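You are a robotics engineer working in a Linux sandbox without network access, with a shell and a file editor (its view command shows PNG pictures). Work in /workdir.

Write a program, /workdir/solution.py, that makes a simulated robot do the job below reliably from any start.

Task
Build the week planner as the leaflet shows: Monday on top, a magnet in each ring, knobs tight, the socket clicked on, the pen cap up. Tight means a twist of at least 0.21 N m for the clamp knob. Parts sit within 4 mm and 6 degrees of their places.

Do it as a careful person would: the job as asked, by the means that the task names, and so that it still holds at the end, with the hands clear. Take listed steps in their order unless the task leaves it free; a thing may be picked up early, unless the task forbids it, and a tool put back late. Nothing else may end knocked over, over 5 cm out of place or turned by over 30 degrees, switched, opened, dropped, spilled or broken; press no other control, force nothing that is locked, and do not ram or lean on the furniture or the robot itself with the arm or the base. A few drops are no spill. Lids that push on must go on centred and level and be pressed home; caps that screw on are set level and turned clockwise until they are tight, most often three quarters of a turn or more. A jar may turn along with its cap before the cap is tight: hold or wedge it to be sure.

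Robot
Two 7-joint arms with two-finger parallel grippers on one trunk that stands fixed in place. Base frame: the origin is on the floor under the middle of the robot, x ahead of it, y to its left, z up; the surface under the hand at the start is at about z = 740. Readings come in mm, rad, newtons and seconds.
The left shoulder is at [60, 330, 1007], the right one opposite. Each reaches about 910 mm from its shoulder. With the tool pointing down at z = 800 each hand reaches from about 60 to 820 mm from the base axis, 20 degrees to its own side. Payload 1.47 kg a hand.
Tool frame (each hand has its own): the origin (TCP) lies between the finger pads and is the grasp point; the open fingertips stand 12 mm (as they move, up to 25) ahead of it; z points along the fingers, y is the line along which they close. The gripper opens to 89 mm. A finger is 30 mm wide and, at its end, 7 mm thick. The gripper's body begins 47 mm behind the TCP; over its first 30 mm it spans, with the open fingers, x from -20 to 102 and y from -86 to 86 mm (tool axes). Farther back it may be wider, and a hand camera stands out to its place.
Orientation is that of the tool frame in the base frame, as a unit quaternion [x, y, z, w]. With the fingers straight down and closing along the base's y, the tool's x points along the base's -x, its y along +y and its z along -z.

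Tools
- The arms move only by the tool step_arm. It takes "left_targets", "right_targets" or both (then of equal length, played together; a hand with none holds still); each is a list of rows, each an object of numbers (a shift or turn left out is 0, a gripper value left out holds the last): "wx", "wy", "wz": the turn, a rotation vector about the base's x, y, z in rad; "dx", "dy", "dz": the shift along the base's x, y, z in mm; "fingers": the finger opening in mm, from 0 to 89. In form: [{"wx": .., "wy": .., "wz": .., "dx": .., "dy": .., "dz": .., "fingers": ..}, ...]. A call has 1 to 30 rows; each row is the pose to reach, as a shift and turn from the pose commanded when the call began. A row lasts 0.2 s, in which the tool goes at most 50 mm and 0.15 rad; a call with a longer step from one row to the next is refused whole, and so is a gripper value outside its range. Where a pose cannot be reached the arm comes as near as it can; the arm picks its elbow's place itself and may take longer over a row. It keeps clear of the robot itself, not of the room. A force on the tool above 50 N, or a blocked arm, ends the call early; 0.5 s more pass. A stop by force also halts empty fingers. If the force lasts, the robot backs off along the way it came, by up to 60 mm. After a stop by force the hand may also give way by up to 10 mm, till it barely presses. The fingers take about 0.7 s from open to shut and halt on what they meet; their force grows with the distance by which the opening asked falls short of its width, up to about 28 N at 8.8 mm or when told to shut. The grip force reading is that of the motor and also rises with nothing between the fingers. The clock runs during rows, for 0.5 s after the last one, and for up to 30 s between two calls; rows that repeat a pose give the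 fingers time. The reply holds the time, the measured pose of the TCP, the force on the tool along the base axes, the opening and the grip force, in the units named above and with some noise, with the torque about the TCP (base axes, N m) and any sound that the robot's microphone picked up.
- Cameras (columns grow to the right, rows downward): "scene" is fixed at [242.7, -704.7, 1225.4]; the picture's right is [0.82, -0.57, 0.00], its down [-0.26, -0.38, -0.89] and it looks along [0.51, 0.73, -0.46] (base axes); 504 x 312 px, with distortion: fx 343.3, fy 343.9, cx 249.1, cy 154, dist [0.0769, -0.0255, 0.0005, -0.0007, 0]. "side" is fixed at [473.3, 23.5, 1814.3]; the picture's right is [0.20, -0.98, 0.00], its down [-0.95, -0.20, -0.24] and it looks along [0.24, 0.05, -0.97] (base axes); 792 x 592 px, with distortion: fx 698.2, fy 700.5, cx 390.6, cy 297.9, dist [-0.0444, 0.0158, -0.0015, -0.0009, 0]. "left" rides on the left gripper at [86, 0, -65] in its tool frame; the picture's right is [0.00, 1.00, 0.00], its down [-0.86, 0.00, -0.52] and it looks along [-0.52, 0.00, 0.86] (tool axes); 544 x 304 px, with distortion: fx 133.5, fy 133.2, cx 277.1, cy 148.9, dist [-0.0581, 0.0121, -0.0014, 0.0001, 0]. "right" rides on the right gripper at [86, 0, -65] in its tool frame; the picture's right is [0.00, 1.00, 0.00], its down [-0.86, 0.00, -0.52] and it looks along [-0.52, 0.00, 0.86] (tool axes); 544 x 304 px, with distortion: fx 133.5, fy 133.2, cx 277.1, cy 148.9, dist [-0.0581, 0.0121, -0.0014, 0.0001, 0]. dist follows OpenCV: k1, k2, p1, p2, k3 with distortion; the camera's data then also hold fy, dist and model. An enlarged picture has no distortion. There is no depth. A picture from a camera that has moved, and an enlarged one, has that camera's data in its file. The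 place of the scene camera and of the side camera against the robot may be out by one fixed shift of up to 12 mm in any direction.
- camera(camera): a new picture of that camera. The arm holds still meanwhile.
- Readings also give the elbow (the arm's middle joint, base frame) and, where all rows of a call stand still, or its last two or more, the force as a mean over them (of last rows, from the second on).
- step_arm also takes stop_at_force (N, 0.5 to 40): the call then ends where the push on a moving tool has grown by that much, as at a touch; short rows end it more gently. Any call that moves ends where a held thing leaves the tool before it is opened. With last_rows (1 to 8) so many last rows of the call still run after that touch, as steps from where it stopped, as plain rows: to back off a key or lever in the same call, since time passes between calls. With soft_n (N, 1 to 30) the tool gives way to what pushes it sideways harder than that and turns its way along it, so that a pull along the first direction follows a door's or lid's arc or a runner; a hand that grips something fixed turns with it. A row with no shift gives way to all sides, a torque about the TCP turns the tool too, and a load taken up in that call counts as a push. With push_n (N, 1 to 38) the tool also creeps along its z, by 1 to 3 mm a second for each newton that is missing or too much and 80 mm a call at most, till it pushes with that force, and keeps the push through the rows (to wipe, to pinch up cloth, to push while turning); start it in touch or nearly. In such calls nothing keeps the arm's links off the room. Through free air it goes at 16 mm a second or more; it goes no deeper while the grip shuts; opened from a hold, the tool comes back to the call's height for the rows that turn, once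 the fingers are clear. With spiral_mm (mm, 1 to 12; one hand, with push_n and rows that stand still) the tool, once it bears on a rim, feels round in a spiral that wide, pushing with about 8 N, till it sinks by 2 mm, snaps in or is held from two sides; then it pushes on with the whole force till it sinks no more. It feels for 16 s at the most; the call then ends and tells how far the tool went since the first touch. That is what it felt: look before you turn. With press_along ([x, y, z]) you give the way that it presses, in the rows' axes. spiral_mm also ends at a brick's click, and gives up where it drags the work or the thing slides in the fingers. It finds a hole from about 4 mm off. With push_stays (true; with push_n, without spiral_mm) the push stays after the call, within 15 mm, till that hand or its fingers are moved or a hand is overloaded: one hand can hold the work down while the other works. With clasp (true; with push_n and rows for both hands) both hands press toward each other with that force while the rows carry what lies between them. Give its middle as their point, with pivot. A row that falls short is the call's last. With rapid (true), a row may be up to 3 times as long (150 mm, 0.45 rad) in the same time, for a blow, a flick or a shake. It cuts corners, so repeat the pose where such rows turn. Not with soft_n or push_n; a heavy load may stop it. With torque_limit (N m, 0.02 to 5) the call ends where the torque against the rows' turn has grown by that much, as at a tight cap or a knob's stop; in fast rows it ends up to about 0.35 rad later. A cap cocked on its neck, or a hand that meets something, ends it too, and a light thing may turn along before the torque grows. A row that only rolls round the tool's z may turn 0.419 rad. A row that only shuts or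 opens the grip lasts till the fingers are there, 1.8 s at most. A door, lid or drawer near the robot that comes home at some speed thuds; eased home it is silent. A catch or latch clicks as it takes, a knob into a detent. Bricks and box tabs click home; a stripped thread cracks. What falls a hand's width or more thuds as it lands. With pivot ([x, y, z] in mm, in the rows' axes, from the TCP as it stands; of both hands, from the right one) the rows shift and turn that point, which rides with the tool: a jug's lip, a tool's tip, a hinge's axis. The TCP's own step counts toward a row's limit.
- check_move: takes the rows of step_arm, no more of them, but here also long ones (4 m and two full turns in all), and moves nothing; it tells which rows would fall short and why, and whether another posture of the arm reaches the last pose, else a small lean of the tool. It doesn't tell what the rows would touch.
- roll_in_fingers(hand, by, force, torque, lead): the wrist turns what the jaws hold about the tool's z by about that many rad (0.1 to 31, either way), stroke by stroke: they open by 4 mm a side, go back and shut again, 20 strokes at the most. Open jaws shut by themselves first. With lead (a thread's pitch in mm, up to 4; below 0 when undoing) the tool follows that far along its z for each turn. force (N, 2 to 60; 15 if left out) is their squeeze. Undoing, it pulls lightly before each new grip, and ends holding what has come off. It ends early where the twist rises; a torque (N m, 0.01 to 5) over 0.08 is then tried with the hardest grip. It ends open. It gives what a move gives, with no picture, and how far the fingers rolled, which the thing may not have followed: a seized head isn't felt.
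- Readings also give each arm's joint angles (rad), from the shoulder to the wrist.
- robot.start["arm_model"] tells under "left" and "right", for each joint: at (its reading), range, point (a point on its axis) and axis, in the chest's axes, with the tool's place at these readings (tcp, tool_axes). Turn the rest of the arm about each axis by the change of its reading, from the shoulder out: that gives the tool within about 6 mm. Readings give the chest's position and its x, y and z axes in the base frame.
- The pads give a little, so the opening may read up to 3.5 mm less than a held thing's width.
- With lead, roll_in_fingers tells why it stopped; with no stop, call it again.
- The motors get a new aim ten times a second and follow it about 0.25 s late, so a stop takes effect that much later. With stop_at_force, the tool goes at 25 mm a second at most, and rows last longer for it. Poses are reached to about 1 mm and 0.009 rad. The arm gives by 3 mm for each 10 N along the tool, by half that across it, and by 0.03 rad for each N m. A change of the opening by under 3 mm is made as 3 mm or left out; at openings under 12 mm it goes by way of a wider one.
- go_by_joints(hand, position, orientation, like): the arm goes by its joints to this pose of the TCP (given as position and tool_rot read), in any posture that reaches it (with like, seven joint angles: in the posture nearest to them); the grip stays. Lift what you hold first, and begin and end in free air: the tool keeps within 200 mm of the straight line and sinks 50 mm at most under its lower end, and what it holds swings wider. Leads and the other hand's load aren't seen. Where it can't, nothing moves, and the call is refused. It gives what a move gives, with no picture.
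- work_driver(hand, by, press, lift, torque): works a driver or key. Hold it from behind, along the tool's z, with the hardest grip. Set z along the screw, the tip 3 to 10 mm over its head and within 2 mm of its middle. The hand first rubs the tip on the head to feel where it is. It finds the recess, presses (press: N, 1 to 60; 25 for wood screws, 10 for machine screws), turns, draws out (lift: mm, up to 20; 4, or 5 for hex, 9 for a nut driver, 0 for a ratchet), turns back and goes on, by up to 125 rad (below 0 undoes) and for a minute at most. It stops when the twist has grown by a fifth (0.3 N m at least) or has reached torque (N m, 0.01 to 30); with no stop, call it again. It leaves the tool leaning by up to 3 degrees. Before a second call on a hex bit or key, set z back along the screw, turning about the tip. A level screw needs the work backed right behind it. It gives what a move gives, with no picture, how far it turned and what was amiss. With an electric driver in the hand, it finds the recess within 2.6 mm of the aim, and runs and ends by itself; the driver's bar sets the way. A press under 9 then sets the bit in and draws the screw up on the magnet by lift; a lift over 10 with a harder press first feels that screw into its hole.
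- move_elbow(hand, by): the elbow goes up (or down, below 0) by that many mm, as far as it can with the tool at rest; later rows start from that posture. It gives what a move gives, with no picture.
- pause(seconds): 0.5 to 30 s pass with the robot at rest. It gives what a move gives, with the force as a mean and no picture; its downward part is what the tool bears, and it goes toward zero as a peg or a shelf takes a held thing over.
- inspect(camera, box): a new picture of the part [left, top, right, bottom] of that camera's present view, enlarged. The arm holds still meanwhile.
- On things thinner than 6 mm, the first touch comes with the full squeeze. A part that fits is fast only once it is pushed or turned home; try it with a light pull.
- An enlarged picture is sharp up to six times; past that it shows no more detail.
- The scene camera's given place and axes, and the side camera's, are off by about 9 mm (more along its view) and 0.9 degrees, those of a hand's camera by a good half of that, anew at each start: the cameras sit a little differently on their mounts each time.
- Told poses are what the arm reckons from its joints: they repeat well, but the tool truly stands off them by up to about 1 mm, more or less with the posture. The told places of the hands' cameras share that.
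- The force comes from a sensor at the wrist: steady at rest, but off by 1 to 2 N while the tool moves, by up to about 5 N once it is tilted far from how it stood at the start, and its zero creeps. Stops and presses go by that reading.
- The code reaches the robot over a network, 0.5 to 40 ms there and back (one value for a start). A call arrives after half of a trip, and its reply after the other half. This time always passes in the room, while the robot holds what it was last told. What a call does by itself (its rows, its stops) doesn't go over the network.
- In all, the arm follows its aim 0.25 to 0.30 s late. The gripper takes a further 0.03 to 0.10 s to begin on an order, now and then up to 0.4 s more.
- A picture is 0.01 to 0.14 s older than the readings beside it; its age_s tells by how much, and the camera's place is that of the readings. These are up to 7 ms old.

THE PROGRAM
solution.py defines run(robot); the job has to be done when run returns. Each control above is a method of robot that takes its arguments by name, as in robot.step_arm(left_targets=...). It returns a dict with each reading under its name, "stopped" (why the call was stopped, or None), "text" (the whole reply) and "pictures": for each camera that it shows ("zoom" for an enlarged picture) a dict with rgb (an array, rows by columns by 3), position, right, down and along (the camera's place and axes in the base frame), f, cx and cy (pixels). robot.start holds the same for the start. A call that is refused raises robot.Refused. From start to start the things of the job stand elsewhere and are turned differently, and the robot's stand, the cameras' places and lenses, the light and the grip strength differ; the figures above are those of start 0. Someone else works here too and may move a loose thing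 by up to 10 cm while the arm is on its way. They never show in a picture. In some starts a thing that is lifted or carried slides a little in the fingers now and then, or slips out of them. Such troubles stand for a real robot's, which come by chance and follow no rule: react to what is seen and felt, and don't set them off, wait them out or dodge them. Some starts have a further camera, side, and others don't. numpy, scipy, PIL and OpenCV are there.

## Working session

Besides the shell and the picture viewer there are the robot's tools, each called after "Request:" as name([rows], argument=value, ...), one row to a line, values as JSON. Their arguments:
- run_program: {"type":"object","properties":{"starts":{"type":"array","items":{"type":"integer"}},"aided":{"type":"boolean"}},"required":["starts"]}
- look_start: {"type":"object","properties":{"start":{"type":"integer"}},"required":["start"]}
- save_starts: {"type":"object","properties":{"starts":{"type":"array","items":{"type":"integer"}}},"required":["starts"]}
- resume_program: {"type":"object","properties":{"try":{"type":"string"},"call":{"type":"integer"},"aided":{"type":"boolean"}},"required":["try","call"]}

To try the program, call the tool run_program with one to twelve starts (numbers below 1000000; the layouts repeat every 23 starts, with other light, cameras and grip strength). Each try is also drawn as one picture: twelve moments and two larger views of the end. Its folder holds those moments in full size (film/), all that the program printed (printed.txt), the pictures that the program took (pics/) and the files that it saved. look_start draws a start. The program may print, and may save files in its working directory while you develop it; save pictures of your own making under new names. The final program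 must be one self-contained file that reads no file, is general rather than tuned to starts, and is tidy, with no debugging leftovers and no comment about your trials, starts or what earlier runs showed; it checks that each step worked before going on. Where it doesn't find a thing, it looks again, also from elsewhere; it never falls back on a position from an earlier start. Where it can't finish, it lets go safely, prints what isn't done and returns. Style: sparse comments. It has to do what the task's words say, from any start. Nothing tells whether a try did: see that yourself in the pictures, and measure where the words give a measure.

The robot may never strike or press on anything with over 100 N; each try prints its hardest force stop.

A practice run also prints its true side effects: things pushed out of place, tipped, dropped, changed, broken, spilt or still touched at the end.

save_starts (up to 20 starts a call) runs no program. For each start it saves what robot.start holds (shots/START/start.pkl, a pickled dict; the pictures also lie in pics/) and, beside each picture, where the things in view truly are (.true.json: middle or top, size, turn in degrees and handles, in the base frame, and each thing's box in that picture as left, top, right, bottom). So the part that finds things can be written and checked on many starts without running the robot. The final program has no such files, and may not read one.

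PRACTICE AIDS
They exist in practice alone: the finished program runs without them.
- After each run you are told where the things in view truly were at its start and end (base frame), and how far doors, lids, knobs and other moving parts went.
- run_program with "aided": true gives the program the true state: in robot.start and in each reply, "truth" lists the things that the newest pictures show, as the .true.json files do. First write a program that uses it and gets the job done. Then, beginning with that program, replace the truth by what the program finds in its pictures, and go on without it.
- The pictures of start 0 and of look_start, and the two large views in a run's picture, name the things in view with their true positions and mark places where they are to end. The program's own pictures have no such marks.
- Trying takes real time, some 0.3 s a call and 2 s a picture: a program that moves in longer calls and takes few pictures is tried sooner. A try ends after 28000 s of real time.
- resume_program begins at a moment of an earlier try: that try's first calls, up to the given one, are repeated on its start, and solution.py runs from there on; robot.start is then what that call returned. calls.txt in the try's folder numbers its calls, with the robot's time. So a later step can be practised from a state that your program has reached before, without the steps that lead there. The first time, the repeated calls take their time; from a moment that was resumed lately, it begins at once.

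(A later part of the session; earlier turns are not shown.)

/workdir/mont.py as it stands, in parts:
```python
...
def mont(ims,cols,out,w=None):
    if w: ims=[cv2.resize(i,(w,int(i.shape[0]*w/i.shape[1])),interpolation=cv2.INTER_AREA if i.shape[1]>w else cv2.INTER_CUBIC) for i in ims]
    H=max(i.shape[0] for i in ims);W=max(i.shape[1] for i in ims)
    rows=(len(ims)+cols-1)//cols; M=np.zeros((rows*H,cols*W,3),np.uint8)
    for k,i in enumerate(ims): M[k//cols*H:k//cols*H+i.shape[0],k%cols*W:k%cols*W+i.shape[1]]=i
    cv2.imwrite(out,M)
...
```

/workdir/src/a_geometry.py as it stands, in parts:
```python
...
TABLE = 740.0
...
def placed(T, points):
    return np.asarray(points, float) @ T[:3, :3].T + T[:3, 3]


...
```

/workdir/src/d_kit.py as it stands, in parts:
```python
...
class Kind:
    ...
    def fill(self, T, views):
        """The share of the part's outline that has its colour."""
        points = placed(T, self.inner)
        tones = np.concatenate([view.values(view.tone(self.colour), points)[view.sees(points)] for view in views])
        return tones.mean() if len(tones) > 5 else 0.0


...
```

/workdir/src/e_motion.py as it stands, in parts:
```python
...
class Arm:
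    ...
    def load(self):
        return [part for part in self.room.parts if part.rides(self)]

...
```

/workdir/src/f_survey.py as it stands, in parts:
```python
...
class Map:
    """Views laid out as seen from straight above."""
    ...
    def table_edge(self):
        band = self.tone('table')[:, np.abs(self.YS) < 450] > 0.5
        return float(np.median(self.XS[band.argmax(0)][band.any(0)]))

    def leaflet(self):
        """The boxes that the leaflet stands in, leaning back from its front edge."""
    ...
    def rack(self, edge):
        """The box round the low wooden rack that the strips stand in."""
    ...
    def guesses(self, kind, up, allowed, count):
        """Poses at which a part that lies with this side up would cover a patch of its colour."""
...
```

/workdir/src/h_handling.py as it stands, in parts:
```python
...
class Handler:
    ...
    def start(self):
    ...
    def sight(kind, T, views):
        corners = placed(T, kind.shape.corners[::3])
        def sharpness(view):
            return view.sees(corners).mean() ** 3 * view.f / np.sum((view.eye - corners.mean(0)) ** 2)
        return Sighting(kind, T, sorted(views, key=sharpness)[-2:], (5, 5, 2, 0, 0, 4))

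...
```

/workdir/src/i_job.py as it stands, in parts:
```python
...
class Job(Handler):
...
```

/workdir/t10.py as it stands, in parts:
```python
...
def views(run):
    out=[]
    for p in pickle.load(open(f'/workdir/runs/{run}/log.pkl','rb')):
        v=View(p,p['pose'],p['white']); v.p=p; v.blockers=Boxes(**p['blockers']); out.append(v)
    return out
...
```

```bash
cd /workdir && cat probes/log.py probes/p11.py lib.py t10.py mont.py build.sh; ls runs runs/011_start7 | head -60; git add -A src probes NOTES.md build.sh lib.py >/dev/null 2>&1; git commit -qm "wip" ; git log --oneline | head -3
```

```text
import pickle, os, time, traceback
LOG = []
_out = open('dev.txt', 'w')
np.set_printoptions(suppress=True, linewidth=200, precision=2, legacy='1.25')
CALLS = [0]
def say(*a):
    print(f'[{CALLS[0]}]', *a, file=_out); _out.flush()
def xyz(T): return np.r_[T[:3,3],np.degrees(turn_vector(T[:3,:3]))]
_call = Room.call
def call(self, control, **k):
    try: r = _call(self, control, **k)
    except Trouble as e:
        say('REFUSED', control, {a: np.round(b, 2) for a, b in k.items() if a in ('position', 'like')}, self.readings.get(k.get('hand', 'left') + '_joint angles'), str(e)[:200]); CALLS[0] += 1; raise
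    CALLS[0] += 1
    extra = [l for l in r['text'].split('\n') if not l.startswith(('t:', 'left_', 'right_', 'chest', 'left joints', 'right joints'))] if control not in ('inspect', 'camera') else []
    if r.get('stopped') or extra: say('  ~', control, r.get('stopped'), ' | '.join(extra)[:300])
    return r
Room.call = call
_picture = Arm.picture
def picture(self, points=None, least=91):
    v = _picture(self, points, least); v.index = len(LOG)
    LOG.append(dict(rgb=v.rgb, f=v.f, cx=v.centre[0], cy=v.centre[1], pose=v.pose, tool=self.pose, hand=self.hand, w=self.width, tag=TAG[0], mount=self.mount, white=self.white, call=CALLS[0], fits=[], view=v))
    return v
Arm.picture = picture
_sighting = Sighting.__init__
def sighting(self, kind, guess, views, sigma, *a, **k):
    _sighting(self, kind, guess, views, sigma, *a, **k)
    if not QUIET[0]:
        name = NAMES.get(id(kind))
        for v in views: LOG[v.index]['fits'].append((name, guess, self.pose, sigma, a))
        say('  see', name, [v.index for v in views], 'q %.2f n %d mm %.2f' % (self.quality, self.fit.count, self.mismatch), 'd', placed(self.pose, kind.shape.middle) - placed(guess, kind.shape.middle), np.degrees(turn_vector(self.pose[:3,:3] @ guess[:3,:3].T)))
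Sighting.__init__ = sighting
QUIET, NAMES, TAG = [False], {}, ['']
_identify = Handler.identify
def identify(self, parts, views):
    QUIET[0] = True; t0 = time.time()
    try: return _identify(self, parts, views)
    finally:
        QUIET[0] = False
        say('identify', [v.index for v in views], round(time.time() - t0, 1), '; '.join(f'{p.name} ' + ('MISSING' if p.pose is None else str(p.centre.round().astype(int))) for p in parts))
Handler.identify = identify
def save():
    for p in LOG: p['blockers'] = vars(p.pop('view').blockers)
    pickle.dump(LOG, open('log.pkl', 'wb'))
def cube(c, r): return np.array(c) + r * np.array(list(itertools.product((-1, 1), repeat=3)))
def plain(job, v):
    if isinstance(v, Part): return ('@part', job.room.parts.index(v))
    if isinstance(v, Arm): return ('@arm', v.hand)
    if isinstance(v, Boxes): return ('@boxes', vars(v))
    if isinstance(v, dict): return {k: plain(job, x) for k, x in v.items()}
    if isinstance(v, list): return [plain(job, x) for x in v]
    return v
def live(job, v):
    if isinstance(v, tuple) and len(v) == 2 and isinstance(v[0], str) and v[0][0] == '@':
        return job.room.parts[v[1]] if v[0] == '@part' else getattr(job.room, v[1]) if v[0] == '@arm' else Boxes(**v[1])
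    if isinstance(v, dict): return {k: live(job, x) for k, x in v.items()}
    if isinstance(v, list): return [live(job, x) for x in v]
    return v
def state(job):
    drop = ('room', 'robot', 'kind', 'shape', 'chain', 'lens', 'readings', 'arms', 'steps', 'hold')
    return [(o, {k: v for k, v in vars(o).items() if k not in drop}) for o in [job, job.room, *job.room.arms, *job.room.parts]]
def checkpoint(job, name):
    st = {k: v for k, v in START[0].items() if k != 'truth'}
    pickle.dump((CALLS[0], st, {k: v for k, v in job.room.readings.items() if k not in ('pictures', 'truth')}, [plain(job, d) for o, d in state(job)]), open(f'ck_{CALLS[0]}.pkl', 'wb'))
    say('CHECKPOINT', name, CALLS[0], 't', job.room.readings['t'], 'real', round(time.time() - T0))
START, T0 = [None], time.time()
def make_job(robot, resume=None):
    if resume:
        CALLS[0], st, readings, states = pickle.load(open(f'/workdir/runs/{resume[0]}/ck_{resume[1]}.pkl', 'rb'))
        class Shim:
            start = st
            def __getattr__(s, n): return getattr(robot, n)
        job = Job(Shim()); START[0] = st
        job.room.readings.update(readings); job.room.readings.update(robot.start)
        for (o, _), d in zip(state(job), states): vars(o).update(live(job, d))
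    else:
        job = Job(robot); START[0] = robot.start
    NAMES.update({id(p.kind): i for i, p in enumerate(job.room.parts)}); NAMES.update({id(p.kind): p.name.split()[-1] if 'strip' not in p.name else p.kind.colour for p in job.room.parts})
    return job
def run(robot):
    try: main(robot)
    except Exception: say(traceback.format_exc()); print(traceback.format_exc()[-600:])
    finally: save()
def main(robot):
    job = make_job(robot); job.start(); checkpoint(job, 'survey')
    say(job.edge, {k: (b.centres[0], b.halves[0]) for k, b in job.room.fixtures.items() if k in ('leaflet', 'rack') and len(b.centres)})
import glob,pickle,sys,time
exec(''.join(open(f).read() for f in sorted(glob.glob('/workdir/src/*.py'))))
from mont import mont
np.set_printoptions(suppress=True,linewidth=200,precision=2)
def overlay(view,fit=None,s=2,items=(),gamma=0.8):
    im=cv2.resize(np.clip((view.rgb[:,:,::-1]/255.)**gamma*255,0,255).astype(np.uint8),None,fx=s,fy=s,interpolation=cv2.INTER_CUBIC)
    for sh,T in items:
        tr=Trace(sh,T,view,None,np.eye(3),T[:3,3],np.ones(6),3)
        if tr.count:
            w=tr.match(np.zeros(6),1.5)[1]/tr.weight
            for u,k in zip(tr.pixels,w): cv2.circle(im,tuple(((u+0.5)*s*16-8).astype(int)),14,(0,255,0) if k>0.4 else (0,0,255),-1,cv2.LINE_AA,4)
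    return im
def se3(x): return frame(x[:3],turn(np.radians(x[3:6])))
def xyz(T): return np.r_[T[:3,3],np.degrees(turn_vector(T[:3,:3]))]
from lib import *
def views(run):
    out=[]
    for p in pickle.load(open(f'/workdir/runs/{run}/log.pkl','rb')):
        v=View(p,p['pose'],p['white']); v.p=p; v.blockers=Boxes(**p['blockers']); out.append(v)
    return out
def kinds(): return dict(base=base_kind(),post=post_kind(),rail=rail_kind(),knob=knob_kind(),magnet=magnet_kind(),eraser=eraser_kind(),socket=socket_kind(),pen=pen_kind(),**{c:strip_kind(c) for c in DAYS.values()})
def calib(V):
    mount=V[0].p['mount']; shots=[(finger_outline(v.p['w']),v) for v in V]
    for sigma in ((4, 4, 7, 0.6, 0.6, 0.6), (1, 1, 1.5, 0.4, 0.4, 0.4)):
        for _,v in shots: v.pose=mount; v.blockers=Boxes.join([])
        fit=Fit(shots,np.eye(4),sigma,axes=mount[:3,:3],pivot=mount[:3,3]); mount=inverse(fit.pose)@mount
    for v in V: v.pose=mount
    return mount,fit
if __name__=='__main__':
    L=views('011_start4'); ims=[]
    for i in (0,4,7,10):
        m,f=calib(L[i:i+3]); print(f.score,xyz(inverse(L[0 if i==0 else 4].p['mount'])@m)); ims+=[overlay(v,items=[(finger_outline(v.p['w']),np.eye(4))],s=1,gamma=0.6) for v in L[i:i+3]]
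    mont(ims,3,'tmp/m.png',480)
import sys,cv2,numpy as np,pickle
def mont(ims,cols,out,w=None):
    if w: ims=[cv2.resize(i,(w,int(i.shape[0]*w/i.shape[1])),interpolation=cv2.INTER_AREA if i.shape[1]>w else cv2.INTER_CUBIC) for i in ims]
    H=max(i.shape[0] for i in ims);W=max(i.shape[1] for i in ims)
    rows=(len(ims)+cols-1)//cols; M=np.zeros((rows*H,cols*W,3),np.uint8)
    for k,i in enumerate(ims): M[k//cols*H:k//cols*H+i.shape[0],k%cols*W:k%cols*W+i.shape[1]]=i
    cv2.imwrite(out,M)
if __name__=='__main__':
    L=pickle.load(open(sys.argv[1]+'/log.pkl','rb')); cols=int(sys.argv[2]); w=int(sys.argv[3])
    idx=[int(a) for a in sys.argv[4:]] or range(len(L))
    ims=[]
    for i in idx:
        im=np.ascontiguousarray(L[i]['rgb'][:,:,::-1]); cv2.putText(im,str(i),(3,18),0,0.6,(0,255,255),2); ims.append(im)
    mont(ims,cols,'/workdir/tmp/m.png',w)
#!/bin/bash
# usage: build.sh [extra dev files...]
cd /workdir
cat src/*.py "$@" > solution.py
python3 -c "import ast;ast.parse(open('solution.py').read())" && wc -l solution.py
runs:
003_start0
005_start0
006_start0
007_start0
008_start0
008_start3
008_start5
009_start0
010_start0
011_start0
011_start4
011_start7
011_start8

runs/011_start7:
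calls.txt
ck_56.pkl
dev.txt
film
film.png
log.pkl
pics
printed.txt
solution.pybash: git: command not found
bash: git: command not found
```

View /workdir/start0/pics/000_side.png

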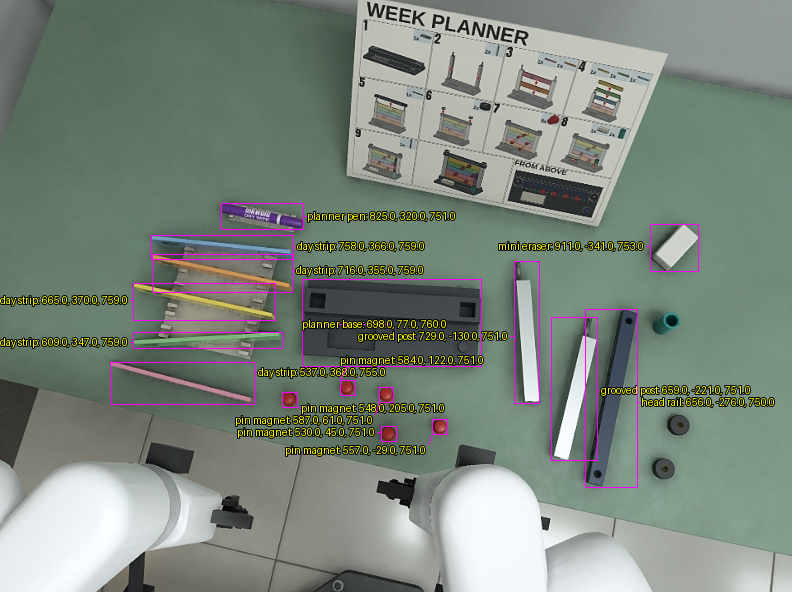

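```bash
cd /workdir && mkdir -p bak && cp -r src bak/src_01 && cat runs/011_start7/dev.txt | cut -c1-400; python3 mont.py runs/011_start7 3 520 8 9 10 11 12 13
```

```text
[3]   ~ step_arm None left joints allow a turn about the tool's z of: [3.84, -2.793]
[4]   ~ step_arm None left joints allow a turn about the tool's z of: [3.84, -2.793]
[6]   ~ step_arm None left joints allow a turn about the tool's z of: [3.84, -2.793]
[8]   ~ step_arm None left joints allow a turn about the tool's z of: [3.84, -2.793]
[13]   ~ step_arm None right joints allow a turn about the tool's z of: [2.793, -3.84]
[14]   ~ step_arm None right joints allow a turn about the tool's z of: [2.793, -3.84]
[16]   ~ step_arm None right joints allow a turn about the tool's z of: [2.793, -3.84]
[18]   ~ step_arm None right joints allow a turn about the tool's z of: [2.793, -3.84]
[22]   ~ step_arm None left joints allow a turn about the tool's z of: [3.84, -2.793]
[26]   ~ step_arm None right joints allow a turn about the tool's z of: [2.793, -3.84]
[31]   ~ step_arm None right joints allow a turn about the tool's z of: [2.967, -4.014]
[33] identify [8, 9, 10, 11, 12, 13] 10.3 base MISSING; head rail [ 667 -283  749]; post [ 697 -227  754]; post MISSING; Friday strip [729 360 757]; Thursday strip [553 382 755]; Wednesday strip [786 340 744]; Tuesday strip [575 353 744]; Monday strip [674 336 748]; pen [826 320 749]; socket [ 717 -361  763]; magnet [533  47 753]; magnet [532  96 753]; magnet [536 -95 752]; magnet [562 147 751]; m
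[36]   ~ step_arm None right joints allow a turn about the tool's z of: [3.665, -3.491]
[38]   ~ step_arm None left joints allow a turn about the tool's z of: [3.316, -3.665]
[42]   ~ step_arm None right joints allow a turn about the tool's z of: [3.665, -3.316]
[47]   ~ step_arm None left joints allow a turn about the tool's z of: [4.189, -2.269]
[51]   ~ step_arm None left joints allow a turn about the tool's z of: [3.491, -3.665]
[54]   ~ step_arm None right joints allow a turn about the tool's z of: [2.967, -3.665]
[56] identify [8, 9, 10, 11, 12, 13, 14, 15, 16, 17, 18, 19, 20, 21] 12.0 base MISSING; head rail [ 667 -283  751]; post [ 697 -227  754]; post MISSING; Friday strip [729 360 759]; Thursday strip [553 373 755]; Wednesday strip [786 340 744]; Tuesday strip [573 353 744]; Monday strip [672 333 757]; pen [826 321 748]; socket [ 717 -361  762]; magnet [532  47 750]; magnet [531  94 750]; magnet [535 -
[56] CHECKPOINT survey 56 t 60.0 real 60
[56] 484.0 {'leaflet': (array([1111.13,  -58.31,  780.  ]), array([153.  , 218.52,  40.  ])), 'rack': (array([680. , 356. , 748.5]), array([77. , 85. ,  8.5]))}
```

View /workdir/tmp/m.png

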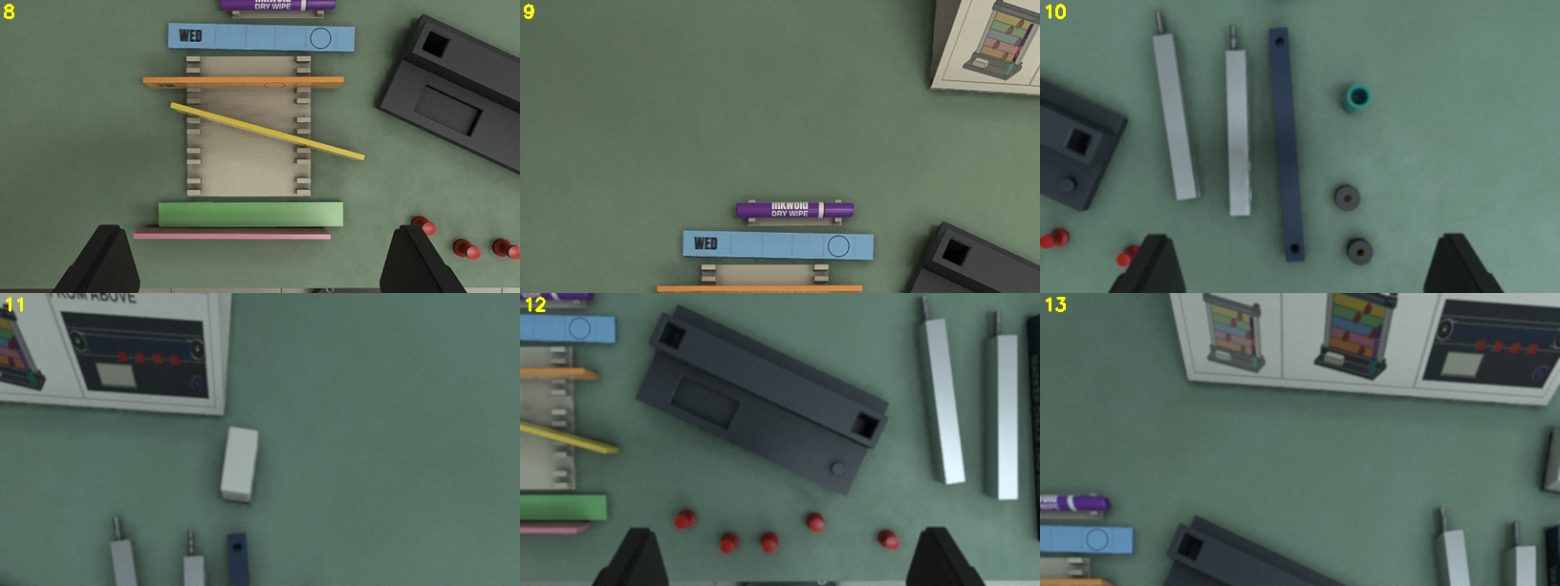

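```bash
cd /workdir && cat > t12.py <<'EOF'
from t10 import *
class FakeRobot:
    def __init__(s,n): s.start=pickle.load(open(f'/workdir/shots/{n}/start.pkl','rb'))
def offline(run,idx,n=0):
    V=views(run); job=Job(FakeRobot(n)); vs=[V[i] for i in idx]
    chart=Map(vs); job.edge=chart.table_edge(); job.room.fixtures.update(leaflet=chart.leaflet(), rack=chart.rack(job.edge))
    return job,vs,chart
if __name__=='__main__':
    for run in ('011_start7','011_start8'):
        V=views(run); print([ (i,v.p['hand'],round(v.f)) for i,v in enumerate(V)][:16])
        idx=[i for i,v in enumerate(V) if abs(v.p['tool'][2,3]-1020)<3][:6]
        job,vs,chart=offline(run,idx)
        ims=[]
        for kind in (job.base.kind,job.posts[0].kind):
            tone=chart.tone(kind.colour,TABLE+16); ims.append(cv2.cvtColor((tone[::-1,::-1]*255).astype(np.uint8),cv2.COLOR_GRAY2BGR))
            for up in kind.ups:
                for T in chart.guesses(kind,up,chart.XS[:,None]<900,4):
                    s=job.sight(kind,T,vs); print(kind.colour,placed(T,kind.shape.middle),placed(s.pose,kind.shape.middle),'%.2f %.2f %.2f'%(s.quality,s.fit.score,kind.fill(s.pose,s.views)))
        mont(ims,2,f'tmp/m{run[-1]}.png')
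    mont([cv2.imread('tmp/m7.png'),cv2.imread('tmp/m8.png')],1,'tmp/m.png',1100)
EOF
python3 t12.py
```

```text
[(0, 'left', 384), (1, 'left', 384), (2, 'left', 384), (3, 'left', 127), (4, 'right', 384), (5, 'right', 384), (6, 'right', 384), (7, 'right', 127), (8, 'left', 323), (9, 'left', 330), (10, 'right', 329), (11, 'right', 330), (12, 'right', 328), (13, 'right', 329), (14, 'left', 321), (15, 'left', 330)]
dark [700.    52.   760.55] [696.36  42.88 761.32] 0.31 0.31 0.98
dark [756.   176.   760.55] [762.02 178.94 754.86] 0.09 0.17 0.24
dark [644.   -72.   760.55] [641.93 -73.26 760.4 ] 0.07 0.08 0.46
dark [612.    14.   760.55] [603.23  19.86 759.54] 0.13 0.13 0.61
light [ 710.  -154.   750.9] [ 714.93 -153.27  751.81] 0.38 0.38 0.84
light [ 694.  -228.   750.9] [ 697.43 -227.1   753.14] 0.49 0.49 0.97
light [748.  378.  750.9] [747.81 378.16 750.97] 0.18 0.21 0.47
light [ 582.  -228.   750.9] [ 582.95 -228.59  751.62] 0.14 0.18 0.42
[(0, 'left', 384), (1, 'left', 384), (2, 'left', 384), (3, 'left', 127), (4, 'right', 383), (5, 'right', 383), (6, 'right', 383), (7, 'right', 127), (8, 'left', 324), (9, 'left', 336), (10, 'right', 314), (11, 'right', 321), (12, 'right', 318), (13, 'right', 322), (14, 'left', 323), (15, 'left', 336)]
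dark [714.    64.   760.55] [713.44  63.64 762.42] 0.32 0.32 0.96
dark [684.   -68.   760.55] [682.79 -67.37 762.74] 0.18 0.18 0.58
dark [744.   196.   760.55] [744.94 196.59 762.29] 0.12 0.14 0.50
dark [798.   138.   760.55] [799.39 137.48 761.5 ] 0.04 0.06 0.37
light [ 700.  -216.   750.9] [ 702.42 -215.7   752.63] 0.54 0.54 0.96
light [ 614.  -154.   750.9] [ 621.39 -152.64  751.03] 0.40 0.40 0.85
light [842.   14.  750.9] [854.57  10.61 751.13] 0.31 0.31 0.75
light [ 848.  -126.   750.9] [ 858.5  -124.1   754.22] 0.28 0.30 0.55
```

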